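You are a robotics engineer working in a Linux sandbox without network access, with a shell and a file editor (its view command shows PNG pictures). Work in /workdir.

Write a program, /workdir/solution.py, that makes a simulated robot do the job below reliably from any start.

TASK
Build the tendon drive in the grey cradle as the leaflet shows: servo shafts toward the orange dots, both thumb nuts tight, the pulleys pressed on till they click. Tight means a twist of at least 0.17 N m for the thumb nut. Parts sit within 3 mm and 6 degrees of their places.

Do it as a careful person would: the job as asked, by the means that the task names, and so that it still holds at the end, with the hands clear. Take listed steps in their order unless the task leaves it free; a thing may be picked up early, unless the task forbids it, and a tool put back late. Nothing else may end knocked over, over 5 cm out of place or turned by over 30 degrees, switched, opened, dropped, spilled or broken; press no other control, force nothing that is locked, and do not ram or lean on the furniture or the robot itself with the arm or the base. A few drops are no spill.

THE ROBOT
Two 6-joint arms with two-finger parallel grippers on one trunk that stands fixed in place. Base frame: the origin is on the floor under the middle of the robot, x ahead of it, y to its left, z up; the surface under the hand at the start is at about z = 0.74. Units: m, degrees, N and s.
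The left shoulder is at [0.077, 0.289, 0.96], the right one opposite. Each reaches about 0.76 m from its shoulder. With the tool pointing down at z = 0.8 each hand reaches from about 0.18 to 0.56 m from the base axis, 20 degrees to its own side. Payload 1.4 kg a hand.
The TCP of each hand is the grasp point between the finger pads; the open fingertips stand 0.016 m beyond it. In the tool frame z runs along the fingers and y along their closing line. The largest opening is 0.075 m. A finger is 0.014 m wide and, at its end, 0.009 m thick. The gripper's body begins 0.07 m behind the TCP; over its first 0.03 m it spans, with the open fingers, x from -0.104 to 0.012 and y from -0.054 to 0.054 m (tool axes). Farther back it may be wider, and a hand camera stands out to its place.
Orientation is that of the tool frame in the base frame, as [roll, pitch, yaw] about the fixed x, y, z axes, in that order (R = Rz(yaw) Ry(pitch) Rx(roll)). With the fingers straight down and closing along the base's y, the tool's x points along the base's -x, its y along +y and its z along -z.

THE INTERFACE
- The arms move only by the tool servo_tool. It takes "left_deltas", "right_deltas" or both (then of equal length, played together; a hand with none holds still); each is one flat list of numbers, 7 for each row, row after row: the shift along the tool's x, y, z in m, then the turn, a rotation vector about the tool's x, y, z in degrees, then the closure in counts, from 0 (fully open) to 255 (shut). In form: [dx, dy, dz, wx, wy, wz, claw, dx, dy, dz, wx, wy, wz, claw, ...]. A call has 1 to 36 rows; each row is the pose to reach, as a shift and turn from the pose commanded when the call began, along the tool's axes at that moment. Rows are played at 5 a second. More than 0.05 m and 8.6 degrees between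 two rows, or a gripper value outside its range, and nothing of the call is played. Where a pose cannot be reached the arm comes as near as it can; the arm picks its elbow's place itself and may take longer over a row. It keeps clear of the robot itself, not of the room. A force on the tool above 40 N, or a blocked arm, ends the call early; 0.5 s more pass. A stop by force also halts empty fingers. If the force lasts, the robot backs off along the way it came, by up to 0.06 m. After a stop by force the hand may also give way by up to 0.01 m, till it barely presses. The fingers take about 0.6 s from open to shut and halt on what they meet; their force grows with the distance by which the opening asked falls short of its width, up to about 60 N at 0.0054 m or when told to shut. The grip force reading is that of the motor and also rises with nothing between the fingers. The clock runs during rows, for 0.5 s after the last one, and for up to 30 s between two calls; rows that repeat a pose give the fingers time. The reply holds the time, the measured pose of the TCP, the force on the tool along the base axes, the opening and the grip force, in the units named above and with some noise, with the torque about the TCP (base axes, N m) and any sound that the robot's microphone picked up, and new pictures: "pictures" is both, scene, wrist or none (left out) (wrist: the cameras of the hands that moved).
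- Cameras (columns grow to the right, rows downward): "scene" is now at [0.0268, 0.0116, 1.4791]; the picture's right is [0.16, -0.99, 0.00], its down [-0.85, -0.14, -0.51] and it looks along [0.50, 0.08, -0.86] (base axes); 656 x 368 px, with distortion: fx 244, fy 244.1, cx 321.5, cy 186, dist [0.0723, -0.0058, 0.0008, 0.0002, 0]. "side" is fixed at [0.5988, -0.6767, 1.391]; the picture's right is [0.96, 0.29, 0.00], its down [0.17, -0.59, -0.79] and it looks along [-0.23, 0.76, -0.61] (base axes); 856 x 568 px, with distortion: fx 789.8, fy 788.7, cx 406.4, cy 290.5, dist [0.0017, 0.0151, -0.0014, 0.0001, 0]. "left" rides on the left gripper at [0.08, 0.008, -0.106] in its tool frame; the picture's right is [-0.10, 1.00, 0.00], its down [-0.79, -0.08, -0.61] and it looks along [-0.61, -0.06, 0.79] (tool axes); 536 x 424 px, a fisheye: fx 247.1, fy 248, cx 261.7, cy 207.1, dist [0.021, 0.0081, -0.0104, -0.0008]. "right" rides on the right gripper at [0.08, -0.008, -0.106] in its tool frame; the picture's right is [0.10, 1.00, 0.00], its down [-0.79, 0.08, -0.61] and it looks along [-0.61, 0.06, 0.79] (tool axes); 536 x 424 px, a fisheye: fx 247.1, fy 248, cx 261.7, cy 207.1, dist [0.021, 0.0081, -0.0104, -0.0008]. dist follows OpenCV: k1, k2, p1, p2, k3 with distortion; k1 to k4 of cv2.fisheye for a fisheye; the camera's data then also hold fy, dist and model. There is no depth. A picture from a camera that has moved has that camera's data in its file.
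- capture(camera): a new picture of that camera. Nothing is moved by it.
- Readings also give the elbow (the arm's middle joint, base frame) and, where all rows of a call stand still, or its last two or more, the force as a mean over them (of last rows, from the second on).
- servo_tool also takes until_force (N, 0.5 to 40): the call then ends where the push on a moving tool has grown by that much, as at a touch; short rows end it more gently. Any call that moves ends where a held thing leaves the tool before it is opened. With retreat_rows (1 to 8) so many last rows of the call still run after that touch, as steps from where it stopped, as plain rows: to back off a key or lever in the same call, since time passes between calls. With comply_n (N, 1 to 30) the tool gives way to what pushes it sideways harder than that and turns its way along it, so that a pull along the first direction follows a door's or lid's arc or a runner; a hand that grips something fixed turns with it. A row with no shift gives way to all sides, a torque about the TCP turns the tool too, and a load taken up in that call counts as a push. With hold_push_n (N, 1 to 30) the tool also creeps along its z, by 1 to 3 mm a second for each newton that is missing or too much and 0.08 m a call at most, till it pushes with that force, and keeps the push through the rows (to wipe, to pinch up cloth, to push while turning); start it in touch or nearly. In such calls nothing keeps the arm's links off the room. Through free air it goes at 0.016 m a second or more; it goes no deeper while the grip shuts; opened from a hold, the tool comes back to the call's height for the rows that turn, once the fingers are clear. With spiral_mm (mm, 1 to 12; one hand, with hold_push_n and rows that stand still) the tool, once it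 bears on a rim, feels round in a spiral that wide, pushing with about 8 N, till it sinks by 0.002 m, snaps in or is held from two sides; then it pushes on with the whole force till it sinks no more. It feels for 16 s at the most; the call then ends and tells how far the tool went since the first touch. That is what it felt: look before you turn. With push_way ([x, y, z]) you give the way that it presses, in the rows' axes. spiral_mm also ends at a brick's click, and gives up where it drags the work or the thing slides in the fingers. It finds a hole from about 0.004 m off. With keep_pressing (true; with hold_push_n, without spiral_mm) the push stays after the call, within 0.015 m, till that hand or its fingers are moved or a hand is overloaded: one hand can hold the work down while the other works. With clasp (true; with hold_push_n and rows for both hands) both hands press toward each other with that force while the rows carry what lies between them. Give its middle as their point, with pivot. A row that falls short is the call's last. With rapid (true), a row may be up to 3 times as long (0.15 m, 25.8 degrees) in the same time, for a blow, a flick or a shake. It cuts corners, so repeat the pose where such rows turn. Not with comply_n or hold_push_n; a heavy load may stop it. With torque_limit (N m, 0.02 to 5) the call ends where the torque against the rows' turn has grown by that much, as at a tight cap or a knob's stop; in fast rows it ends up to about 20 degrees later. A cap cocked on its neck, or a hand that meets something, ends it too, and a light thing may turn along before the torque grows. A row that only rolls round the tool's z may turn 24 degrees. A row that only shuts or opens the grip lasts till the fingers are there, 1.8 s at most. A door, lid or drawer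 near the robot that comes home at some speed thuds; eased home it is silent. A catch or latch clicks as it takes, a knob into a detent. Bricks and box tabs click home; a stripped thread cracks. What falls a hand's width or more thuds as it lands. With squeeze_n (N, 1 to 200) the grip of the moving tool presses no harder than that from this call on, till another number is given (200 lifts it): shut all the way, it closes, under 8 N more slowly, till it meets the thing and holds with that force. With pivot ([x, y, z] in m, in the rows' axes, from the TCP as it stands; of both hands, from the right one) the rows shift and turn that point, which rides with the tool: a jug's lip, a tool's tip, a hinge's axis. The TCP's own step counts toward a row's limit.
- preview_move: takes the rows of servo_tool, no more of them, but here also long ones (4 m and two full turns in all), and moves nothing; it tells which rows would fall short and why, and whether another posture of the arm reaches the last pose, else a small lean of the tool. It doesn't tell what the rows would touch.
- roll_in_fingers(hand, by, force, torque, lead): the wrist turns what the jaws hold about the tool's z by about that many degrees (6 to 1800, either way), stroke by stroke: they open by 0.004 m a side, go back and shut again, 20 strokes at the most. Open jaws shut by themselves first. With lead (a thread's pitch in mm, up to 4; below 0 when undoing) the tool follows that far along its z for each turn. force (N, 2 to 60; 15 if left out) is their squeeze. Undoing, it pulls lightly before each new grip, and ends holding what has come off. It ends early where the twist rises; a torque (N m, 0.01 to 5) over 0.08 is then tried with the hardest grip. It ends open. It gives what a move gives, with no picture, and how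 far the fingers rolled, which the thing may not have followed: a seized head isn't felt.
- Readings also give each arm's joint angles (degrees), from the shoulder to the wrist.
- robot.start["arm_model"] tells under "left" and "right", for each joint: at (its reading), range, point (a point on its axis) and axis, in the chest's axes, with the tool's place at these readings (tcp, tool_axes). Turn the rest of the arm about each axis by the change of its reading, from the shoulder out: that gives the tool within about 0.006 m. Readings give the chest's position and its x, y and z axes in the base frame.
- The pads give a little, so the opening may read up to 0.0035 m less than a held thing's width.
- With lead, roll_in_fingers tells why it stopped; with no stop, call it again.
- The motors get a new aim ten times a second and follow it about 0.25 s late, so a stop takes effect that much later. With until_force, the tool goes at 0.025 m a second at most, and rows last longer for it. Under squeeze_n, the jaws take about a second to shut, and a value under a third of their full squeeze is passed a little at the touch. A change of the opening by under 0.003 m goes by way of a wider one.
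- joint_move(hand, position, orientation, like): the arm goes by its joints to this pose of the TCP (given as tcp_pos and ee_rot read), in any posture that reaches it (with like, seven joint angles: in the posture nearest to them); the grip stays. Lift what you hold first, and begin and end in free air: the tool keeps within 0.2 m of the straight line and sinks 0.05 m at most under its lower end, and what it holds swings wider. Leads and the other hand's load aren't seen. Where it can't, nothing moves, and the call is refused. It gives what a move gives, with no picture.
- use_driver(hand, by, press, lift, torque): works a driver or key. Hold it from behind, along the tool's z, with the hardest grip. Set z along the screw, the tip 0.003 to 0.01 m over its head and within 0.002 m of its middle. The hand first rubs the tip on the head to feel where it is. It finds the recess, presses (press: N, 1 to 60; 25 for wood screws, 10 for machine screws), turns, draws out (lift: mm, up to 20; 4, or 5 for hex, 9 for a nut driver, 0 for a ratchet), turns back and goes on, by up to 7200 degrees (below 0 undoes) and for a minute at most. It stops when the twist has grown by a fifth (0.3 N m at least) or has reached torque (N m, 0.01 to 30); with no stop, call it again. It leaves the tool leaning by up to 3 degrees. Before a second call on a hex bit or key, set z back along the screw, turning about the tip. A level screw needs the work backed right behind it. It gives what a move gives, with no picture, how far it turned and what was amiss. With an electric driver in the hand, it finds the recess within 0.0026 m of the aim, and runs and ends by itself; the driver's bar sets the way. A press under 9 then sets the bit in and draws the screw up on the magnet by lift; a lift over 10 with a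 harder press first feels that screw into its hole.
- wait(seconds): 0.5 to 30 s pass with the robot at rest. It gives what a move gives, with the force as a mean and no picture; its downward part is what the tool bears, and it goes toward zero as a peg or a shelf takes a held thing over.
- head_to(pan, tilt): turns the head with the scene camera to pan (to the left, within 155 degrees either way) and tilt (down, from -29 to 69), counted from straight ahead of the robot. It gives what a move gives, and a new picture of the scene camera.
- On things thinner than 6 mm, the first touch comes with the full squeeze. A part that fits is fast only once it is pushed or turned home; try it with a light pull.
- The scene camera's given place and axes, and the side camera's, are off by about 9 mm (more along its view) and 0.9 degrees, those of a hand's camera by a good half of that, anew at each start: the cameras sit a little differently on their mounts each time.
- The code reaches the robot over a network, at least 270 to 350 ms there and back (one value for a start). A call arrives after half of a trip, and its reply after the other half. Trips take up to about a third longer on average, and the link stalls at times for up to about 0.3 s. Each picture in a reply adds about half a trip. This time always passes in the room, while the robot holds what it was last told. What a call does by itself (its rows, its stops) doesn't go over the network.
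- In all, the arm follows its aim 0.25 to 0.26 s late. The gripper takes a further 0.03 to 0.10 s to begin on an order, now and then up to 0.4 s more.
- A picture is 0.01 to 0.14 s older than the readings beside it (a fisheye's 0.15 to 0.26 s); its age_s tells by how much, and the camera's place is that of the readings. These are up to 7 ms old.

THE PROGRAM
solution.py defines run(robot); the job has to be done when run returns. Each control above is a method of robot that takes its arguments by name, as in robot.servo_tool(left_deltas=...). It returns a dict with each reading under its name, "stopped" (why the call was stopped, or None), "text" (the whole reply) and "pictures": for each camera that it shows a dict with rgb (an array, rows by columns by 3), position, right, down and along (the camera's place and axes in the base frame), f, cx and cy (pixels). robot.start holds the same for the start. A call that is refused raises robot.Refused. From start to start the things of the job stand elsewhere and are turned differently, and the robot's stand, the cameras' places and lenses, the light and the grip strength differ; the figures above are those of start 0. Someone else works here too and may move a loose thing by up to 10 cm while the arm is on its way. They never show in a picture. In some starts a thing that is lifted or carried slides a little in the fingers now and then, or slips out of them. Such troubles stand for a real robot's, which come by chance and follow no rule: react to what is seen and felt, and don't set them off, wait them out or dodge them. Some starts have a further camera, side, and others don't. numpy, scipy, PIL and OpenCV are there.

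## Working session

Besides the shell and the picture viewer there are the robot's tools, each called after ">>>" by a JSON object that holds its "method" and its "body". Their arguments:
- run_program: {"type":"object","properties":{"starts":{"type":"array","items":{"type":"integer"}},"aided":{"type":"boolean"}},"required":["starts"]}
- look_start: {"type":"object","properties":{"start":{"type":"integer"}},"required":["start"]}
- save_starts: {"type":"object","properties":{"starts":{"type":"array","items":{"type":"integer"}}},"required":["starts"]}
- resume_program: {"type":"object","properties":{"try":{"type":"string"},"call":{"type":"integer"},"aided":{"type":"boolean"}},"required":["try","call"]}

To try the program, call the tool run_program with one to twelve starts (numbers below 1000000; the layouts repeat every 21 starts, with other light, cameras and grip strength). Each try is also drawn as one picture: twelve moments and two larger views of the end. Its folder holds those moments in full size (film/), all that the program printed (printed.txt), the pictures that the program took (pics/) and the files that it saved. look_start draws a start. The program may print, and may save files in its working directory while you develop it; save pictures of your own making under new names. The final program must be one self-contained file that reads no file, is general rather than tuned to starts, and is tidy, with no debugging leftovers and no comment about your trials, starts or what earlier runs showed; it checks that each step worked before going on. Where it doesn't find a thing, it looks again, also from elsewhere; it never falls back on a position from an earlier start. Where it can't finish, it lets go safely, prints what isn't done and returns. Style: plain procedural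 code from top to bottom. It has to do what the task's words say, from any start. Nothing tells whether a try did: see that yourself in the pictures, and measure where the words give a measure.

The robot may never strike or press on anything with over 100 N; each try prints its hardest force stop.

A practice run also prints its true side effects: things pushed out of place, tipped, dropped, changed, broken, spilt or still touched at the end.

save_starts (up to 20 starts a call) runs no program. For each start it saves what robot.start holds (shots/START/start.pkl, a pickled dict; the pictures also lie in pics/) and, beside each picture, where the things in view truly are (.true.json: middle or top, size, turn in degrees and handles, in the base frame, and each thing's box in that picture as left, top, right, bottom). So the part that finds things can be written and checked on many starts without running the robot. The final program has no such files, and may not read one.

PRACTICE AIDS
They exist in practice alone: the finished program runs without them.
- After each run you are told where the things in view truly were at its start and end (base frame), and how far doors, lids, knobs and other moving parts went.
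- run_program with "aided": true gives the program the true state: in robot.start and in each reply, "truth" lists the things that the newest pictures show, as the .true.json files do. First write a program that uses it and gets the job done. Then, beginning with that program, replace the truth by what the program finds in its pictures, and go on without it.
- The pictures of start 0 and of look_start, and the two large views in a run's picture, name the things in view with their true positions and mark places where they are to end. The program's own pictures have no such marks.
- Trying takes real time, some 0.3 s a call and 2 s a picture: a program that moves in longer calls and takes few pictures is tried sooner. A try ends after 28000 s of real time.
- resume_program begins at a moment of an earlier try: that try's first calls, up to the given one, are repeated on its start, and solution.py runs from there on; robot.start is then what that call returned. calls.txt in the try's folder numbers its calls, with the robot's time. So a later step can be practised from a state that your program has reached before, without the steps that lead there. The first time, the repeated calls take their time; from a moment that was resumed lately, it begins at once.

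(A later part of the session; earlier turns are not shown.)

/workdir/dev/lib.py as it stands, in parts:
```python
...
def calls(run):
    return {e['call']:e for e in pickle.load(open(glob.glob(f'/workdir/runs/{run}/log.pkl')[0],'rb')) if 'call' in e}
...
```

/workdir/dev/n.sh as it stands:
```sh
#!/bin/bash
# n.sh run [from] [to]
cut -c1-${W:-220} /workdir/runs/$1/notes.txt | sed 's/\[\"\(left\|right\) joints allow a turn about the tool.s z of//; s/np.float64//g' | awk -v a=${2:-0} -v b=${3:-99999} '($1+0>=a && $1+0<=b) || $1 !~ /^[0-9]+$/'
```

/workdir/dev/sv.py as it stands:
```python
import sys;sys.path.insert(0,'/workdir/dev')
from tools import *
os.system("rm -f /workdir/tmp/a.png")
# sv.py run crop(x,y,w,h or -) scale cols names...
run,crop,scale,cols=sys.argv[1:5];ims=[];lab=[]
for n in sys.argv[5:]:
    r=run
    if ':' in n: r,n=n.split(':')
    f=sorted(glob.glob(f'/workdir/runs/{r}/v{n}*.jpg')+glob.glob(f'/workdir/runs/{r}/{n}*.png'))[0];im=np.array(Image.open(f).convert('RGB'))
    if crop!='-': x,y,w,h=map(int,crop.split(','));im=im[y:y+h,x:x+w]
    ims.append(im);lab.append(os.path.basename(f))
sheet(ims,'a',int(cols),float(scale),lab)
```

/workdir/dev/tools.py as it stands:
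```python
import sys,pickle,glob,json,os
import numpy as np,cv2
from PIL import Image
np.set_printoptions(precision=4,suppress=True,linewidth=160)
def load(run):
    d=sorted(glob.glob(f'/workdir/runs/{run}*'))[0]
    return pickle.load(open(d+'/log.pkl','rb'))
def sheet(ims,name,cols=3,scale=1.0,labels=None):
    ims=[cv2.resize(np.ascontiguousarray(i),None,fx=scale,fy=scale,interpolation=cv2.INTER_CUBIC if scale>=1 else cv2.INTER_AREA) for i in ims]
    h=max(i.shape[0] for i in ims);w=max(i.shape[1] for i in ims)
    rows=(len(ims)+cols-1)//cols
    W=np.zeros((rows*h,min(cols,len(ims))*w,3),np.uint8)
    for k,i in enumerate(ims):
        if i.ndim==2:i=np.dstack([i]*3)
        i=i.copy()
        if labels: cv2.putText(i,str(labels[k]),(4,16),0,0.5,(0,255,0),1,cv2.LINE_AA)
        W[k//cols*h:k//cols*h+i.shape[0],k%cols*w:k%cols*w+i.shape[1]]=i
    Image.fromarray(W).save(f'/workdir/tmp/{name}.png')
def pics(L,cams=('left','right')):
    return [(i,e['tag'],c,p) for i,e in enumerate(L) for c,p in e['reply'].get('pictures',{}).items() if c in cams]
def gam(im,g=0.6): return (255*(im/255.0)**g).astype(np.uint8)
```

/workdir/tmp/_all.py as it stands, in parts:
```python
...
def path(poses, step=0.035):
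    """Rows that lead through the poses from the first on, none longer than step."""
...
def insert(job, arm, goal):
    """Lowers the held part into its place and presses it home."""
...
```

View /workdir/runs/019_start5/film.png

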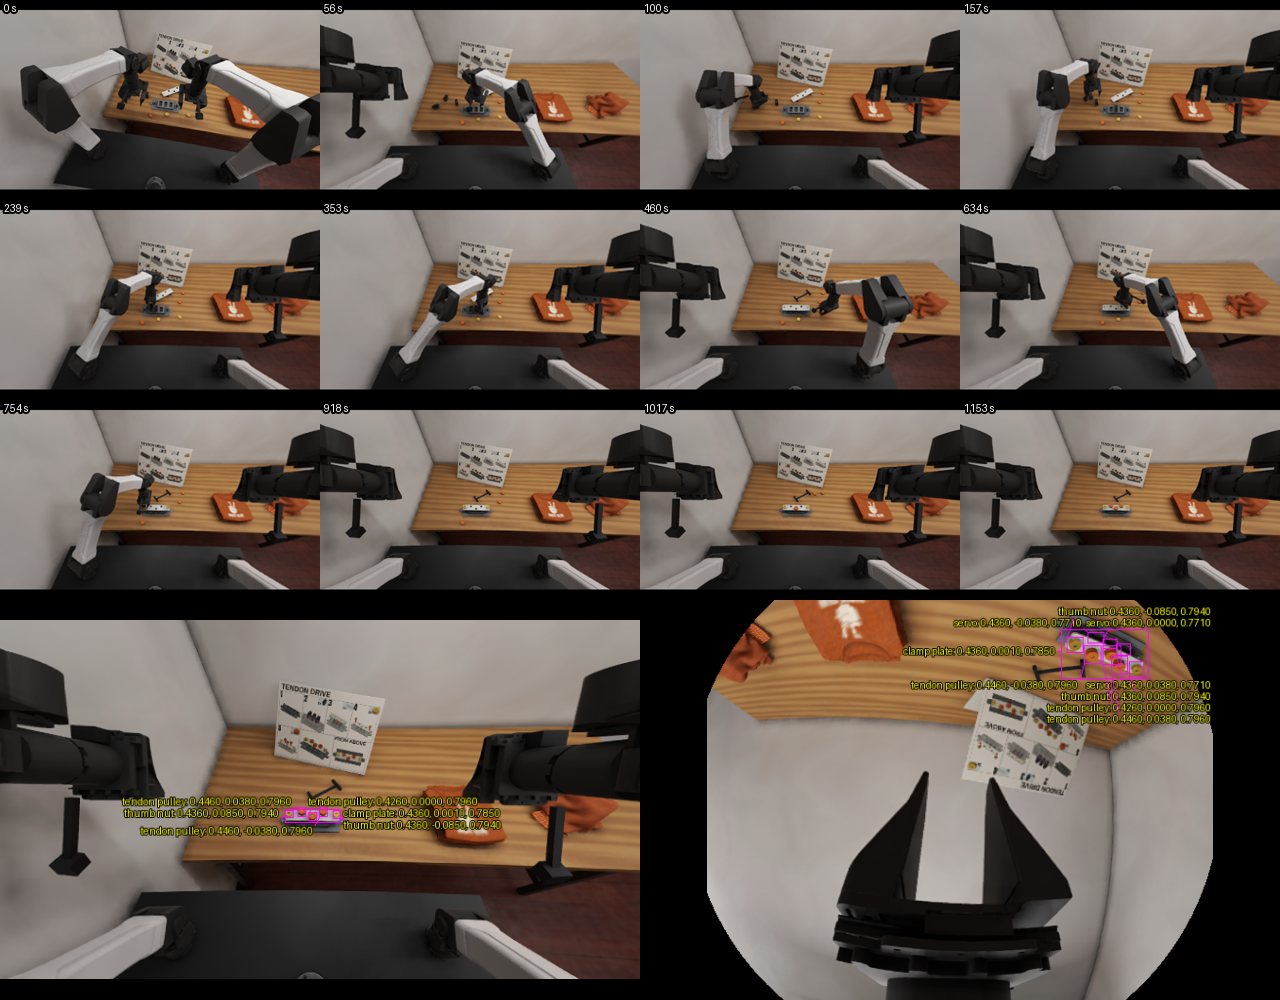

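```bash
cd /workdir; dev/n.sh 019_start5 421 600 | grep -v "settled\|work\|stroke\|CHECK" | cut -c1-170; echo; dev/n.sh 019_start10 75 143 | grep -v "settled\|work\|CHECK" | cut -c1-200 | head -40
```

```text
441 907s     twists [0.18, 0.22, 0.23, 0.19, 0.23, 0.22, 0.27, 0.17, 0.3, 0.32, 0.33]
444 911s   check 0.8 [0.1 0.1 0.1] [ 0.4 -0.7 -0. ] ERR [ 0.  0. -0.] true [ 0.  85.  47.5] tilt 0
447 918s survey [('re', 586.0, -35.0, 0), ('pu', 530.0, -169.0, 0.75), ('pu', 621.0, -200.0, 0.71), ('pu', 341.0, 99.0, 0.7)]
447 918s MOVE pulley [341.  99.] 0 left tilt 0 width 28.1 -> 1 [433.  11.] 62 cost 1.8
450 929s   inspect 0.94 [ 0.4  2.3 -0. ] 0
450 929s MOVE pulley [341. 101.] 0 left tilt 0 width 28.1 -> 1 [433.  11.] 62 cost 1.8
452 933s   hover 0.92 [341.3 101.8 740. ] [0.1 0.4 0. ] 0.0
456 940s   gripped 27.1 28.1 33.5 [-0.2  0.4 -0.2]
458 943s     load [0.63, 0.64, 0.29] [ 0.  -0.   0.1] [0.  0.8 0. ] gap 27.1 ERR [0.9 1.1 0.3] true [-99.  92.  54.] tilt 1
461 952s     load [0.82, 0.85, 0.03] [-0.  -0.1 -0. ] [ 0.   0.3 -0. ] gap 27.1 ERR [-0.1  0.1  0.4] true [-11.  -2.  81.] tilt 1
466 959s     load [0.84, 0.83, 0.03] [-0.  -0.1  0.1] [ 0.1 -0.2 -0. ] gap 27.1 ERR [-0.7 -0.2  0.7] true [-9.  1. 59.] tilt 1
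466 959s     lined [ 0.3  0.9 -0.8] [-0.2 -0.6  0.3] F [1.9, -1.3, 0.1] 
468 965s     landed [-0.3  0.9  0. ] [ 0.4 -0.2 -0. ] F [4.0, -4.3, 0.9] click
469 968s     pressed [-1.7  0.  -2.7] [ 0.3 -0.4 -0.1] F [4.2, -1.9, 12.6] click
473 974s   check 0.94 [-0.5  0.6  0.1] [ 0.5  0.2 -0. ] ERR [ 0. -0.  0.] true [-10.   0.  49.] tilt 0
476 982s survey [('re', 586.0, -35.0, 0), ('pu', 530.0, -169.0, 0.75), ('pu', 620.0, -199.0, 0.71)]
476 982s MOVE pulley [ 530. -169.] 0 right tilt 0 width 28.1 -> 0 [455. -26.] -68 cost 2.2
478 989s   inspect 1.0 [-3.4 -1.3 -0. ] 0
478 989s MOVE pulley [ 526. -171.] 0 right tilt 0 width 28.1 -> 0 [455. -26.] -68 cost 2.1
480 994s   hover 0.97 [ 526.1 -170.9  740.2] [ 0.  -0.2  0.2] 0.1
486 1004s   gripped 0.0 28.1 7.8 [-0.5  0.  -0.3]
487 1005s SETBACK the fingers missed the pulley
493 1017s survey [('re', 586.0, -35.0, 0), ('pu', 621.0, -200.0, 0.71), ('pu', 609.0, -136.0, 0.59)]
493 1017s MOVE pulley [ 621. -200.] 0 right tilt 25 width 28.1 -> 2 [452.  50.] 62 cost 4.8
495 1024s   inspect 0.95 [-2.5 -5.  -0. ] 0
495 1024s MOVE pulley [ 618. -205.] 0 right tilt 25 width 28.1 -> 2 [452.  50.] 62 cost 4.7
497 1028s   hover 0.72 [ 618.6 -206.3  740. ] [ 0.5 -1.5 -0. ] -0.1
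503 1036s   gripped 26.7 28.1 32.7 [ 0.5 -0.7  0.8]
505 1040s     load [0.87, 0.87, 0.07] [-0.1  0.  -0.8] [-0.1  0.  -0. ] gap 26.7 ERR [-0.5 -1.1 -0.1] true [ 169. -222.   52.] tilt 0
507 1044s     load [0.93, 0.93, 0.07] [-0.1  0.1 -0.8] [-0.   0.2 -0. ] gap 26.7 ERR [-0.6 -0.7  0.5] true [10. 36. 76.] tilt 1
509 1048s     load [0.94, 0.94, 0.13] [-0.1  0.  -0.8] [-0.1  0.3 -0. ] gap 26.7 ERR [-0.3 -1.4  0.8] true [11. 38. 60.] tilt 0
509 1048s     lined [ 0.7 -1.3  0.3] [ 0.1  0.2 -0.1] F [0.1, -0.7, 0.1] 
511 1051s     load [0.93, 0.93, 0.15] [-0.1  0.  -0.8] [-0.1  0.3 -0. ] gap 26.7 ERR [-0.6 -1.   0.1] true [10. 39. 59.] tilt 1
511 1051s     lined [-0.6  0.  -1.4] [-0.  -0.2  0.1] F [1.9, 0.8, 0.2] 
513 1057s     landed [-0.9 -2.5  3.6] [-0.1  0.4  0. ] F [-0.9, -1.4, 2.1] 
514 1060s     circled [-0.3 -2.3 -0.4] [0.3 1.3 0. ] F [-3.8, -2.9, 2.0] click
515 1065s     pressed [-1.5 -3.9 -2.4] [-0.1  0.7 -0.1] F [-1.2, -0.3, 13.6] click
519 1071s   check 0.95 [-0.1 -0.3 -0.3] [-0.1  0.  -0. ] ERR [0. 0. 0.] true [10. 38. 49.] tilt 0
522 1079s survey [('re', 586.0, -35.0, 0), ('pu', 609.0, -136.0, 0.59)]
522 1079s MOVE pulley [ 609. -136.] 0 right tilt 30 width 28.1 -> 0 [455. -26.] 112 cost 7.1
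524 1086s   inspect 0.86 [-1.3 -2.8 -0. ] 0
524 1086s MOVE pulley [ 607. -139.] 0 right tilt 25 width 28.1 -> 0 [455. -26.] 92 cost 6.6
526 1090s   hover 0.53 [ 614.6 -135.   740.1] [7.3 3.9 0.1] 0.2
535 1103s   gripped 26.7 28.1 32.5 [-1.9  0.  -3.5]
537 1106s     load [0.79, 0.83, 0.07] [-0.1  0.  -1.9] [-0.  -0.1  0. ] gap 26.7 ERR [5.  0.6 1.5] true [ 151. -154.   43.] tilt 2
539 1111s     load [0.78, 0.78, 0.11] [-0.1 -0.1 -1.8] [ 0.   0.2 -0. ] gap 26.7 ERR [19.3 11.9 19. ] true [ 13. -59.  61.] tilt 4
544 1118s     load [0.75, 0.75, 0.08] [-0.1  0.  -1.7] [-0.   0.1  0. ] gap 26.7 ERR [ 0.1 -1.   1.2] true [  8. -39.  59.] tilt 0
544 1118s     lined [-1.9 -2.1 -0.3] [0.6 0.2 0.1] F [0.9, 1.1, 0.0] click
549 1125s     load [0.77, 0.76, 0.05] [-0.1  0.  -1.7] [-0.   0.2  0. ] gap 26.7 ERR [ 0.9 -1.9  1. ] true [  9. -38.  59.] tilt 0
549 1125s     lined [-0.1 -2.  -0.5] [0.7 0.4 0.1] F [0.6, 0.4, 0.7] click
553 1131s     load [0.76, 0.76, 0.06] [-0.1 -0.  -1.7] [-0.   0.1 -0. ] gap 26.7 ERR [ 0.5 -1.8  1.1] true [  9. -36.  59.] tilt 0
553 1131s     lined [-0.5  0.2 -0.4] [ 0.1 -0.1 -0.1] F [-1.1, -1.2, -0.2] click
555 1136s     landed [ 0.2 -3.   2. ] [ 0.2  0.4 -0.1] F [-7.6, -1.8, 1.8] 
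556 1140s     pressed [-1.1 -3.  -0.7] [ 0.3  0.6 -0.1] F [-1.1, -0.3, 15.3] click
560 1146s   check 0.95 [ 0.1 -0.  -0.1] [0.4 0.3 0. ] ERR [-0.  0.  0.] true [ 10. -38.  49.] tilt 0

75 185s     load [0.19, 0.41, 0.42] [-0.2  0.  -4.7] [-0.2  0.9  0.1] gap 18.9 ERR [-0.   0.4  0.4] true [ 0. 38. 29.] tilt 1
75 185s     lined [-0.   0.3 -0.6] [-0.2  0.1  0.2] F [-1.1, 0.9, 0.6] 
77 189s     landed [-1.3 -0.2 12.3] [-0.   0.2  0. ] F [0.3, 0.3, 0.8] 
78 191s     pressed [-0.5 -0.3  0.3] [-0.   0.1  0. ] F [3.0, -0.5, 5.8] 
82 196s   check 0.75 [-0.1 -0.5 -0. ] [-0.5 -0.5  1.7] ERR [-0. -0.  0.] true [ 0. 38.  6.] tilt 0
85 204s survey [('pl', 550.0, 134.0, 0.98), ('re', 550.0, 134.0, 0), ('se', 464.0, 320.0, 0.75), ('pu', 402.0, -147.0, 0.92), ('pu', 338.0, 25.0, 0.84), ('pu', 375.0, 237.0, 0.84), ('nu', 500.0, -19.0
85 204s MOVE servo [464. 320.] -51 left tilt 0 width 19.6 -> 0 [435. 102.] -1 cost 5.8
87 213s   inspect 0.8 [0.4 0.2 0. ] 1
87 213s MOVE servo [464. 320.] -50 left tilt 0 width 19.6 -> 0 [435. 102.] -1 cost 5.8
89 218s   hover 0.62 [464.3 319.6 740.4] [ 0.1 -0.9  0.4] -50.6
95 227s   gripped 19.1 19.6 27.2 [ 1.6 -0.3  1.9]
96 229s SETBACK the left arm did not get there: stopped in row 5 (left hand): the held thing left the tool; the commanded pose is now the measured one
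103 241s survey [('pl', 550.0, 134.0, 0.98), ('re', 550.0, 134.0, 0), ('pu', 402.0, -147.0, 0.93), ('pu', 338.0, 25.0, 0.84), ('pu', 374.0, 238.0, 0.83), ('nu', 500.0, -19.0, 1.0), ('nu', 379.0, -88.0
104 247s survey [('pl', 551.0, 134.0, 0.98), ('re', 551.0, 134.0, 0), ('se', 497.0, -589.0, 0.75), ('pu', 401.0, -147.0, 0.98), ('pu', 338.0, 24.0, 0.78), ('pu', 374.0, 238.0, 0.7), ('nu', 379.0, -88.
104 247s MOVE servo [ 497. -589.] 161 right tilt 15 width 54.0 -> None [320. 104.] -90 cost 19.6
106 257s   inspect 0.0 [-17.   -0.3  -0. ] 90
106 257s SETBACK the servo is not where it was
112 269s survey [('pl', 551.0, 134.0, 0.99), ('re', 551.0, 134.0, 0), ('se', 447.0, 364.0, 0.57), ('pu', 402.0, -146.0, 0.95), ('pu', 375.0, 238.0, 0.83), ('pu', 338.0, 24.0, 0.79), ('nu', 500.0, -19.
112 269s MOVE servo [447. 364.] 91 left tilt 0 width 19.6 -> 0 [435. 102.] -1 cost 5.8
114 278s   inspect 0.33 [-2.2 -8.  -0. ] 13
114 278s SETBACK the servo is not where it was
121 292s survey [('pl', 551.0, 134.0, 0.99), ('re', 551.0, 134.0, 0), ('pu', 402.0, -147.0, 0.95), ('pu', 375.0, 238.0, 0.83), ('pu', 338.0, 24.0, 0.72), ('nu', 500.0, -19.0, 1.0), ('nu', 379.0, -88.0
122 298s survey [('pl', 551.0, 134.0, 0.97), ('re', 551.0, 134.0, 0), ('pu', 402.0, -147.0, 0.96), ('pu', 338.0, 24.0, 0.78), ('pu', 374.0, 238.0, 0.7), ('nu', 379.0, -88.0, 1.0), ('nu', 501.0, -20.0,
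123 303s survey [('pl', 550.0, 133.0, 0.99), ('re', 550.0, 133.0, 0), ('pu', 338.0, 25.0, 0.99), ('pu', 401.0, -146.0, 0.94), ('pu', 375.0, 238.0, 0.92), ('nu', 500.0, -19.0, 1.0), ('nu', 379.0, -88.0
124 309s survey [('pl', 550.0, 133.0, 0.99), ('re', 550.0, 133.0, 0), ('pu', 402.0, -146.0, 0.91), ('pu', 375.0, 237.0, 0.89), ('pu', 339.0, 25.0, 0.72), ('nu', 500.0, -19.0, 1.0), ('nu', 379.0, -87.0
124 309s SETBACK no servo was found
125 314s survey [('pl', 550.0, 133.0, 0.98), ('re', 550.0, 133.0, 0), ('pu', 401.0, -146.0, 0.92), ('pu', 375.0, 238.0, 0.86), ('pu', 338.0, 24.0, 0.71), ('nu', 500.0, -19.0, 1.0), ('nu', 379.0, -88.0
126 320s survey [('pl', 551.0, 133.0, 0.97), ('re', 551.0, 133.0, 0), ('se', 497.0, -605.0, 0.83), ('pu', 402.0, -147.0, 0.86), ('pu', 338.0, 24.0, 0.78), ('pu', 374.0, 238.0, 0.78), ('nu', 379.0, -88
126 320s MOVE servo [ 497. -605.] 156 right tilt 15 width 19.6 -> None [320. 104.] -90 cost 14.0
128 331s   inspect 0.02 [16.9 -8.9 -0. ] 113
128 331s SETBACK the servo is not where it was
134 343s survey [('pl', 550.0, 133.0, 0.99), ('re', 550.0, 133.0, 0), ('pu', 401.0, -146.0, 0.88), ('pu', 338.0, 25.0, 0.85), ('pu', 375.0, 238.0, 0.84), ('nu', 500.0, -19.0, 1.0), ('nu', 379.0, -88.0
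135 348s survey [('pl', 551.0, 134.0, 0.97), ('re', 551.0, 134.0, 0), ('se', 446.0, 363.0, 0.59), ('pu', 402.0, -147.0, 0.97), ('pu', 338.0, 24.0, 0.78), ('pu', 374.0, 238.0, 0.74), ('nu', 379.0, -88.
135 348s MOVE servo [446. 363.] 96 left tilt 0 width 19.6 -> 0 [435. 102.] -1 cost 5.8
137 357s   inspect 0.34 [-2.  -4.8  0. ] 8
137 357s SETBACK the servo is not where it was
```

```bash
cd /workdir; dev/n.sh 019_start5 421 442 | grep "stroke"; ls runs/019_start10 | grep "^v" | tail -22 | tr '\n' ' '; python3 dev/sv.py 019_start10 200,150,700,650 0.6 3 089 097 114; cat > tmp/v3.py <<'E'
import sys;sys.path.insert(0,'/workdir/dev')
from lib import *
C=calls(sys.argv[1]);name=sys.argv[2]
for n in range(int(sys.argv[3]),int(sys.argv[4])+1):
    r=C[n]['reply'];t=[(x['centre'],x['yaw'],x['tilt'],x['foot_top_z']) for x in r.get('truth',[]) if name in x['name']]
    h='left' if 'left_deltas' in C[n]['words'] else 'right'
    print(n,r['time_s'],r[h+'_tcp_pos'],r[h+'_finger_gap'],r[h+'_grip_force'],r[h+'_torque'][2],t if C[n]['words'].get('pictures') or C[n]['name']=='head_to' else '')
E
python3 tmp/v3.py 019_start10 servo 93 103 | cut -c1-330
```

```text
426 885s     stroke 210 29 True -0.06 23.4 [-1.3 -2.1 -2. ]
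v087_inspect.jpg v089_hover.jpg v097_setback.jpg v103_survey.jpg v104_survey.jpg v106_inspect.jpg v107_setback.jpg v112_survey.jpg v114_inspect.jpg v115_setback.jpg v121_survey.jpg v122_survey.jpg v123_survey.jpg v124_survey.jpg v125_survey.jpg v126_survey.jpg v128_inspect.jpg v129_setback.jpg v134_survey.jpg v135_survey.jpg v137_inspect.jpg v138_setback.jpg 93 223.5 [0.4562, 0.3307, 0.7757] 0.0338 0.0 -0.01 
94 224.8 [0.458, 0.3299, 0.7764] 0.0338 0.1 -0.02 
95 226.6 [0.4589, 0.3299, 0.778] 0.0191 27.2 0.02 
96 229.2 [0.4613, 0.3301, 0.8322] 0.0007 0.1 -0.02 
97 230.2 [0.4612, 0.3301, 0.8323] 0.0007 0.1 0.02 [([0.436, 0.371, 0.766], -165.0, 75, [0.733, 0.798]), ([0.436, 0.188, 0.771], -90.0, 0, [0.746, 0.796]), ([0.436, 0.15, 0.771], 90.0, 0, [0.746, 0.796])]
98 231.7 [0.4612, 0.3301, 0.8323] 0.0007 0.1 -0.01 
99 233.3 [0.4621, 0.3296, 0.8332] 0.0599 0.0 -0.01 
100 235.0 [0.4628, 0.3296, 0.8691] 0.0599 0.0 0.0 
101 238.8 [0.2712, 0.2999, 1.1393] 0.0599 0.0 0.02 
102 239.8 [0.2707, -0.2995, 1.1404] 0.0749 0.1 -0.04 
103 241.2 [0.2707, -0.2995, 1.1404] 0.0749 0.0 -0.01 [([0.436, 0.371, 0.766], -165.0, 75, [0.733, 0.798]), ([0.436, 0.188, 0.771], -90.0, 0, [0.746, 0.796]), ([0.436, 0.15, 0.771], 90.0, 0, [0.746, 0.796])]
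```

View /workdir/tmp/a.png

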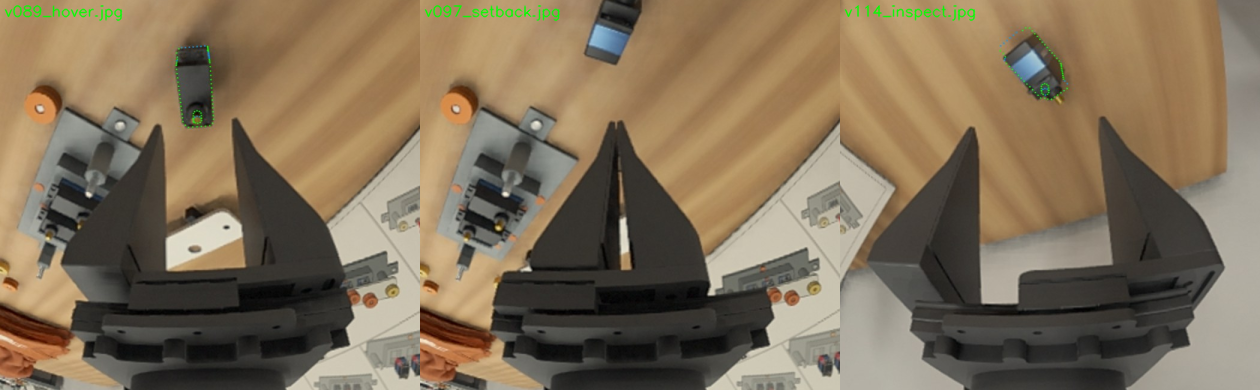

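```bash
cd /workdir; dev/n.sh 019_start13 165 345 | grep -v "settled\|work\|CHECK" | cut -c1-170 | awk '!/stroke/ || NR%3==0' | head -60; echo; dev/n.sh 019_start15 275 400 | grep -v "settled\|work\|CHECK\|circled" | cut -c1-170 | head -48
```

```text
166 381s     load [0.82, 0.81, 0.66] [ 0.6 -0.   1.3] [ 0.1 -0.3 -0. ] gap 45.1 ERR [-0.4  0.6  1.2] true [116.    1.   65.5] tilt 0
168 386s     load [0.85, 0.85, 0.53] [ 0.7 -0.1 -0.2] [ 0.   3.4 -0.3] gap 45.1 ERR [-2.  -0.5  0.3] true [ 1.   3.  77.5] tilt 4
171 390s     load [0.87, 0.85, 0.62] [ 0.7 -0.1 -0.2] [ 0.   3.4 -0.3] gap 45.1 ERR [-1.2 -0.4  0.5] true [ 1.   0.  64.5] tilt 1
171 390s     lined [-0.2 -0.4 -0.3] [ 0.1  0.3 -0.2] F [0.3, 0.2, -2.1] 
173 396s     landed [-0.7  0.8 11.2] [-0.1 -0.   0.2] F [5.2, -4.7, -1.2] 
174 399s     pressed [-2.1 -0.6 -0.5] [0.  0.2 0.1] F [1.1, -0.7, 6.2] 
178 404s   check 0.95 [-0.8  0.  -0.2] [-0.4 -0.2 -0. ] ERR [0.  0.  0.3] true [ 0.   0.  42.5] tilt 0
182 415s survey [('re', 494.0, 45.0, 0), ('pu', 318.0, 174.0, 0.85), ('pu', 361.0, -106.0, 0.83), ('pu', 405.0, -216.0, 0.78), ('nu', 324.0, -153.0, 1.0), ('nu', 274.0, -
182 415s MOVE nut [ 324. -153.] 0 right tilt 0 width 24.4 -> 0 [377. -41.] 149 cost 2.8
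185 426s   inspect 0.72 [-2.1 -3.   0. ] 0
185 426s MOVE nut [ 322. -156.] 0 right tilt 0 width 24.4 -> 0 [377. -41.] 149 cost 2.8
187 430s   hover 0.68 [ 321.9 -155.6  739.9] [-0.1  0.1 -0.1] -0.1
190 436s   gripped 23.5 24.4 28.5 [-0.1 -0.2 -1. ]
192 438s     load [0.49, 0.57, 0.08] [0.7 0.1 0.4] [0.  1.4 0. ] gap 23.5 ERR [-4.3 -2.1 -0.1] true [ -51.  -199.    50.5] tilt 1
194 444s     load [0.57, 0.63, 0.18] [ 0.6  0.1 -0.2] [-0.  -0.1  0. ] gap 23.5 ERR [-1.2  0.2 -0.6] true [  3.  -86.   84.5] tilt 1
197 448s     load [0.52, 0.67, 0.22] [ 0.7  0.  -0.3] [-0. -0.  0.] gap 23.5 ERR [-1.4  0.2 -0. ] true [  1.  -85.   65.5] tilt 0
197 448s     lined [-0.4  0.2  0.2] [ 0.2  0.1 -0. ] F [2.2, 0.5, -1.1] 
199 454s     landed [-1.5 -0.3  5.7] [ 0.3 -0.2  0.2] F [-0.3, 0.6, 1.6] 
200 456s     pressed [-0.7 -0.2  5.1] [ 0.2 -0.2  0.1] F [-0.6, -0.6, 4.9] 
205 463s     twists [0.03, 0.02, 0.05, 0.03, 0.01]
211 473s     stroke 210 211 False 0.05 23.7 [-0.9 -0.6 -1.8]
232 513s     stroke 210 211 False 0.09 23.4 [-1.5  0.4 -0.9]
253 551s     stroke 210 210 False 0.03 23.3 [-1.1  0.5 -1.7]
274 589s     stroke 210 211 False 0.09 23.5 [-1.   0.8 -1. ]
298 627s     twists [0.27, 0.26, 0.2, 0.12, 0.25, 0.29, 0.37]
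301 631s   check 0.85 [-0.2  0.   0.1] [-0.2 -0.6 -0. ] ERR [-1. -0. -0.] true [  1.  -85.   47.5] tilt 0
305 642s survey [('re', 494.0, 45.0, 0), ('pu', 309.0, -98.0, 0.91), ('pu', 318.0, 174.0, 0.86), ('pu', 405.0, -216.0, 0.71), ('nu', 274.0, -180.0, 0.98)]
305 642s MOVE nut [ 274. -180.] 0 left tilt 0 width 24.4 -> 1 [379. 129.] 99 cost 3.3
308 652s   inspect 0.89 [ 14.2 -10.1   0. ] 0
308 652s MOVE nut [ 288. -190.] 0 left tilt 0 width 24.4 -> 1 [379. 129.] 99 cost 3.7
310 657s   hover 0.5 [ 284.1 -185.4  740.4] [-4.4  4.3  0.4] -0.5
316 666s   gripped 23.4 24.4 28.7 [ 1.5 -3.7  4.3]
318 669s     load [0.46, 0.39, 0.1] [-0.2 -0.2 -0.8] [-0.  -1.5 -0. ] gap 23.4 ERR [ 7.  -2.9  0.2] true [ -99.  -221.    29.5] tilt 3
320 675s     load [0.57, 0.37, 0.25] [-0.1 -0.  -0.5] [ 0.  -0.7 -0. ] gap 23.4 ERR [-2.5  4.7 -6.5] true [ 5.  80.  91.5] tilt 2
323 679s     load [0.58, 0.57, 0.21] [-0.1 -0.  -0.5] [ 0.  -0.5 -0. ] gap 23.4 ERR [-2.3  4.7 -6.3] true [ 3.  82.  72.5] tilt 1
323 679s     lined [0.7 1.7 0.9] [ 0.  -0.2 -0.2] F [0.1, 1.3, -0.7] 
325 683s     load [0.57, 0.55, 0.2] [-0.1 -0.  -0.5] [ 0.  -0.5 -0. ] gap 23.4 ERR [-1.6  5.2 -6.1] true [ 2.  80.  71.5] tilt 1
325 683s     lined [0.4 0.2 0.1] [-0.1 -0.  -0.4] F [1.8, -0.2, -0.3] 
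327 688s     landed [-4.9  2.9  5.4] [ 0.7 -1.  -0.6] F [-5.0, 2.4, 1.9] 
328 689s     pressed [-3.3  3.3  4.9] [ 0.6 -0.6 -0.4] F [-1.6, 1.3, 6.6] 
333 697s     twists [-0.01, 0.03, -0.01, 0.03, 0.05]
337 704s SETBACK the nut is no longer on its stud
344 717s survey [('re', 494.0, 45.0, 0), ('pu', 309.0, -98.0, 0.92), ('pu', 318.0, 174.0, 0.85), ('pu', 405.0, -216.0, 0.71), ('nu', 756.0, -173.0, 0.74)]
344 717s MOVE nut [ 756. -173.] 0 right tilt 54 width 24.4 -> None [352. 264.] 60 cost 14.5

276 571s     load [0.85, 0.87, 0.28] [-0.2  0.1 -1.8] [0.  2.8 0. ] gap 23.5 ERR [-2.2 -1.5  2.6] true [  2.  -84.   61.5] tilt 3
276 571s     lined [-0.2 -0.4 -1.2] [ 0.2 -0.1  0.1] F [-1.3, 1.5, -0.2] 
278 576s     landed [ 0.2  0.2 13.9] [-0.   0.1 -0.1] F [-3.2, 4.1, 2.6] 
286 601s     pressed [ 6.6 -4.8 11. ] [-1.9  0.5  0.1] F [3.3, -1.1, 5.9] 
292 608s     load [0.76, 0.26, 0.26] [ 0.1 -0.1  1.4] [ 0.   0.3 -0. ] gap 23.5 ERR [-1.5 -0.6  1.3] true [  1.  -85.   64.5] tilt 0
292 608s     lined [-0.5 -0.6  0.5] [-0.1  0.1  0.1] F [-1.2, 0.8, -1.6] 
294 614s     landed [-0.5  0.3 12.6] [ 0.1  0.1 -0.1] F [-3.3, 2.8, 3.5] 
303 642s     pressed [8.1 2.4 9.7] [-1.2 -0.1  0.3] F [10.5, -5.5, 7.2] 
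311 653s     load [0.68, 0.27, 0.3] [ 0.1 -0.   1. ] [ 0.   0.8 -0. ] gap 23.5 ERR [-1.5 -0.8  1.7] true [  3.  -85.   66.5] tilt 1
311 653s     lined [ 1.5 -0.9  2.9] [-0.2  0.7  0.1] F [-0.7, -0.1, -1.9] 
314 657s     load [0.66, 0.29, 0.32] [ 0.1 -0.1  1. ] [ 0.   0.8 -0. ] gap 23.5 ERR [-1.5 -0.7  1.4] true [  2.  -84.   64.5] tilt 1
314 657s     lined [0.5 0.3 0.6] [-0.1 -0.   0.2] F [-0.1, 0.3, -0.8] 
316 663s     landed [-0.7  1.2 12.6] [ 0.3 -0.1 -0.1] F [2.2, -2.0, 5.2] 
324 688s     pressed [ 7.8 -2.1  9.6] [-1.6  0.3  0.3] F [1.9, 1.2, 6.3] 
332 698s     load [0.67, 0.27, 0.29] [ 0.1 -0.1  0.8] [ 0.   0.9 -0. ] gap 23.5 ERR [-1.2 -0.6  1.3] true [  1.  -84.   66.5] tilt 2
332 698s     lined [-0.3  0.4  2.5] [0.4 0.7 0.3] F [-0.9, 1.3, 0.3] 
334 703s     landed [-0.4  1.1 12.6] [ 0.2 -0.  -0.1] F [-2.6, 2.8, 3.8] 
343 731s     pressed [7.7 2.6 9.1] [-0.7 -0.1  0.4] F [3.9, -0.5, 5.9] 
346 736s SETBACK the nut does not go in
350 741s Traceback (most recent call last):
  File "solution.py", line 1245, in build
    move_next(job, kind)
    ~~~~~~~~~^^^^^^^^^^^
  File "solution.py", line 1215, in move_next
    insert(job, arm, move["goal"])
    ~~~~~~^^^^^^^^^^^^^^^^^^^^^^^^
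  File "solution.py", line 1137, in insert
    raise Setback(f"the {kind} does not go in")
<run_path>.Setback: the nut does not go in

During handling of the above exception, another exception occurred:

Traceback (most recent call last):
  File "solution.py", line 1365, in run
    real_run(Logged(robot))
    ~~~~~~~~^^^^^^^^^^^^^^^
  File "solution.py", line 1236, in run
    build(job)
    ~~~~~^^^^^
  File "solution.py", line 1249, in build
    recover(job)
    ~~~~~~~^^^^^
  File "solution.py", line 1230, in recover
    let_go(arm, 0.06)
    ~~~~~~^^^^^^^^^^^
  File "solution.py", line 1043, in let_go
    go(arm, raised(tool_of(arm), 0.04), 0.015)
    ~~^^^^^^^^^^^^^^^^^^^^^^^^^^^^^^^^^^^^^^^^
```

```bash
cd /workdir; ls runs/019_start13 | grep "^v3[0-3]" | tr '\n' ' '; ls runs/019_start15 | grep "^v\(2[6-9]\|3\)" | tr '\n' ' '; python3 dev/sv.py 019_start13 330,170,420,400 1.0 3 308 310 318 325 019_start15:276 019_start15:287; dev/n.sh 019_start15 262 290 | grep -v "settled\|CHECK" | cut -c1-170
```

```text
v301_check.jpg v305_survey.jpg v308_inspect.jpg v310_hover.jpg v318_lifted.jpg v323_line.jpg v325_line.jpg v338_setback.jpg v260_survey.jpg v262_inspect.jpg v264_hover.jpg v270_lifted.jpg v276_line.jpg v287_stuck.jpg v292_line.jpg v304_stuck.jpg v311_line.jpg v314_line.jpg v325_stuck.jpg v332_line.jpg v344_stuck.jpg v347_setback.jpg 262 546s   inspect 0.9 [-4.8 -0.9  0. ] 0
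262 546s MOVE nut [525. 144.] 0 left tilt 10 width 24.4 -> 0 [439. -45.] 49 cost 4.8
264 550s   hover 0.86 [525.1 143.4 740.7] [-0.1 -0.2  0.7] 0.2
268 556s   gripped 23.5 24.4 27.9 [-1.4 -0.1 -0.9]
270 559s     load [0.86, 0.05, 0.28] [ 0.1 -0.   0.5] [ 0.   1.3 -0. ] gap 23.5 ERR [-1.5  1.5  1.4] true [ 82.  104.   43.5] tilt 1
272 566s     work 0.59 [-0.4  1.3 -0.7] [ 0.2  0.  -0.1]
272 566s     load [0.89, 0.84, 0.27] [-0.2  0.  -1.8] [-0.   2.8  0. ] gap 23.5 ERR [-2.  -1.1  3.8] true [  3.  -83.   77.5] tilt 1
276 571s     work 0.61 [ 0.1 -0.  -0.6] [0.1 0.  0. ]
276 571s     load [0.85, 0.87, 0.28] [-0.2  0.1 -1.8] [0.  2.8 0. ] gap 23.5 ERR [-2.2 -1.5  2.6] true [  2.  -84.   61.5] tilt 3
276 571s     lined [-0.2 -0.4 -1.2] [ 0.2 -0.1  0.1] F [-1.3, 1.5, -0.2] 
278 576s     landed [ 0.2  0.2 13.9] [-0.   0.1 -0.1] F [-3.2, 4.1, 2.6] 
279 579s     circled [ 1.3  0.8 13.6] [ 0.3  0.1 -0. ] F [-5.3, 3.1, 3.8] 
280 582s     circled [ 1.4  0.9 13.6] [ 0.1  0.1 -0.1] F [-3.6, 2.9, 3.8] 
281 586s     circled [ 1.2  1.2 13.2] [ 0.3  0.1 -0.2] F [-11.7, 9.8, 3.1] 
282 589s     circled [ 1.6  1.  13.5] [ 0.3  0.3 -0.2] F [-3.3, 2.0, 2.5] 
283 592s     circled [ 1.7  1.3 13.4] [ 0.6  0.6 -0.4] F [-7.6, 4.4, 2.6] 
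284 596s     circled [ 1.8  1.7 13.4] [ 0.7  0.7 -0.5] F [-12.8, 9.1, 4.4] 
285 599s     circled [ 8.8 -1.8 10.9] [-0.8  0.8 -0. ] F [-3.2, 0.7, 3.2] 
286 601s     pressed [ 6.6 -4.8 11. ] [-1.9  0.5  0.1] F [3.3, -1.1, 5.9] 
  File "solution.py", line 1245, in build
    move_next(job, kind)
    ~~~~~~~~~^^^^^^^^^^^
  File "solution.py", line 1215, in move_next
    insert(job, arm, move["goal"])
    ~~~~~~^^^^^^^^^^^^^^^^^^^^^^^^
  File "solution.py", line 1137, in insert
    raise Setback(f"the {kind} does not go in")
<run_path>.Setback: the nut does not go in

During handling of the above exception, another exception occurred:

Traceback (most recent call last):
  File "solution.py", line 1365, in run
    real_run(Logged(robot))
    ~~~~~~~~^^^^^^^^^^^^^^^
  File "solution.py", line 1236, in run
    build(job)
    ~~~~~^^^^^
  File "solution.py", line 1249, in build
    recover(job)
    ~~~~~~~^^^^^
  File "solution.py", line 1230, in recover
    let_go(arm, 0.06)
    ~~~~~~^^^^^^^^^^^
  File "solution.py", line 1043, in let_go
    go(arm, raised(tool_of(arm), 0.04), 0.015)
    ~~^^^^^^^^^^^^^^^^^^^^^^^^^^^^^^^^^^^^^^^^
  File "solution.py", line 745, in go
    play(arm, path([aim_of(arm), goal], step) + [goal])
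    ~~~~^^^^^^^^^^^^^^^^^^^^^^^^^^^^^^^^^^^^^^^^^^^^^^^
  File "solution.py", line 730, in play
    raise Setback(f"the {hand} arm did not get there: {reply['stopped'] or 'out of reach'}")
<run_path>.Setback: the left arm did not get there: out of reach
```

View /workdir/tmp/a.png

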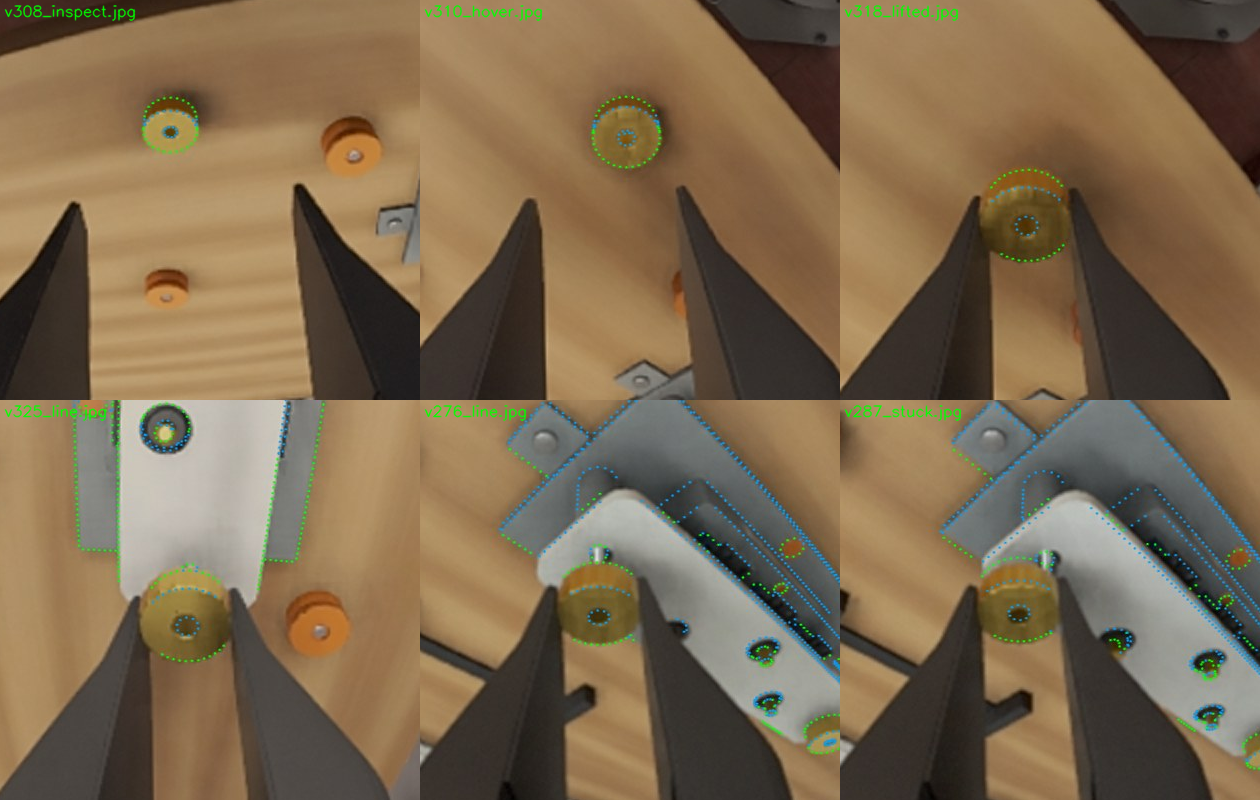

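```bash
cd /workdir; dev/n.sh 019_start13 0 22 | grep "solved\|cradle" | cut -c1-170;  dev/n.sh 019_start13 305 320 | grep -v "CHECK\|survey" | cut -c1-170; grep CHECKPOINT runs/019_start15/notes.txt | tail -3; cat > tmp/v4.py <<'E'
import sys;sys.path.insert(0,'/workdir/dev')
from lib import *
C=calls('019_start13')
for n in (3,5,7,308,310,312,313,314,315,316,318,320,323):
    r=C[n]['reply'];print(n,r['left_joint angles'],r['left_tcp_pos'],r['left_wrist_force'])
E
python3 tmp/v4.py
```

```text
7 18s left cradle 0.92 [ 7.1 -4.8  2.3]
7 18s   solved [380.4  41.7] [-1.2 -0.5  0.2  0.4  2.1 -1.   7.9  0.   0.  -0.  -0.   0.  -0. ] worst 0.2
9 25s left cradle 0.91 [ 1.  -0.9 -0. ]
9 25s   solved [379.   39.8] [-0.1 -0.3  0.2  0.5  2.1 -1.   9.3  0.   0.   0.   0.   0.   0. ] worst 0.3
12 36s left cradle 0.95 [ 1.3  1.4 -0.5]
12 36s   solved [378.5  40.5] [-0.1 -0.3 -0.   0.7  2.  -1.1  9.1  0.  -0.  -0.  -0.  -0.   0. ] worst 1.2
16 50s right cradle 0.9 [ 5.7 26.5  1.6]
16 50s   solved [380.5  43.9] [ 0.4 -0.9 -0.2  0.9  1.9 -1.1  9.1 -0.7 -0.2  0.7  2.4  1.5  1. ] worst 1.2
18 58s right cradle 0.93 [ 0.2 -0.4  0.2]
18 58s   solved [380.6  43.8] [ 0.4 -0.8 -0.1  0.9  2.  -1.1  9.  -0.5 -0.2  0.7  2.4  1.8  1.1] worst 1.2
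21 69s right cradle 0.94 [ 1.   2.5 -0.4]
21 69s   solved [378.4  43.9] [-0.7 -0.6 -0.5  1.5  1.8 -1.1  8.2 -0.4 -0.5  1.2  2.4  1.8  2.4] worst 1.4
305 642s MOVE nut [ 274. -180.] 0 left tilt 0 width 24.4 -> 1 [379. 129.] 99 cost 3.3
308 652s   inspect 0.89 [ 14.2 -10.1   0. ] 0
308 652s MOVE nut [ 288. -190.] 0 left tilt 0 width 24.4 -> 1 [379. 129.] 99 cost 3.7
310 657s   hover 0.5 [ 284.1 -185.4  740.4] [-4.4  4.3  0.4] -0.5
311 659s     settled 1 [-1.   0.9 -0.2] 0.22
315 664s     settled 4 [-0.8 -0.4  4.3] 0.48
316 666s   gripped 23.4 24.4 28.7 [ 1.5 -3.7  4.3]
318 669s     load [0.46, 0.39, 0.1] [-0.2 -0.2 -0.8] [-0.  -1.5 -0. ] gap 23.4 ERR [ 7.  -2.9  0.2] true [ -99.  -221.    29.5] tilt 3
320 675s     work 0.92 [ 3.6 -0.6  2.6] [-0.2 -0.  -0. ]
320 675s     load [0.57, 0.37, 0.25] [-0.1 -0.  -0.5] [ 0.  -0.7 -0. ] gap 23.4 ERR [-2.5  4.7 -6.5] true [ 5.  80.  91.5] tilt 2
153 340s CHECKPOINT held
257 530s CHECKPOINT nut
270 559s CHECKPOINT held
3 [-0.2, -26.4, 0.0, 90.9, 77.7, 89.9, -0.1] [0.2706, 0.3003, 1.139] [-0.1, -1.2, 0.1]
5 [-0.2, -26.4, 0.0, 90.9, 77.7, 89.9, -0.1] [0.2705, 0.3003, 1.139] [-0.6, -0.1, -0.4]
7 [37.8, 38.7, 0.0, 77.1, 59.0, 89.8, -0.2] [0.3834, 0.0486, 0.8701] [-0.5, 0.1, 0.6]
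308 [69.2, 61.3, 0.0, 39.5, 69.6, 104.3, 53.4] [0.2507, -0.1817, 0.8548] [-0.6, 0.9, -0.7]
310 [61.4, 71.4, 0.0, 28.9, 76.5, 91.5, 102.0] [0.287, -0.1967, 0.819] [-0.5, 1.7, 0.3]
312 [61.3, 71.2, 0.0, 41.6, 64.5, 90.7, 101.9] [0.2834, -0.1928, 0.7657] [-6.8, 13.1, 3.1]
313 [61.3, 71.1, 0.0, 41.7, 64.4, 90.9, 101.9] [0.2834, -0.1931, 0.7659] [-1.8, 2.8, 3.2]
314 [61.4, 70.3, 0.0, 43.3, 63.1, 90.9, 101.9] [0.283, -0.1934, 0.766] [5.0, -9.7, 5.4]
315 [61.5, 71.9, 0.0, 40.1, 65.6, 90.9, 101.9] [0.2825, -0.1934, 0.7657] [-1.8, 4.1, 4.1]
316 [61.5, 71.5, 0.0, 41.0, 64.0, 91.0, 102.4] [0.2848, -0.1968, 0.7658] [1.3, 0.6, 4.4]
318 [61.4, 71.0, 0.0, 34.8, 73.3, 91.4, 102.3] [0.2817, -0.188, 0.7956] [0.6, -1.1, -1.6]
320 [22.6, 21.5, 0.0, 110.0, 45.6, 90.2, 112.8] [0.3861, 0.1205, 0.8495] [1.5, -0.4, -0.1]
323 [23.1, 23.3, 0.0, 112.2, 41.9, 91.1, 113.3] [0.3837, 0.1212, 0.8303] [0.1, 1.3, -0.7]
```

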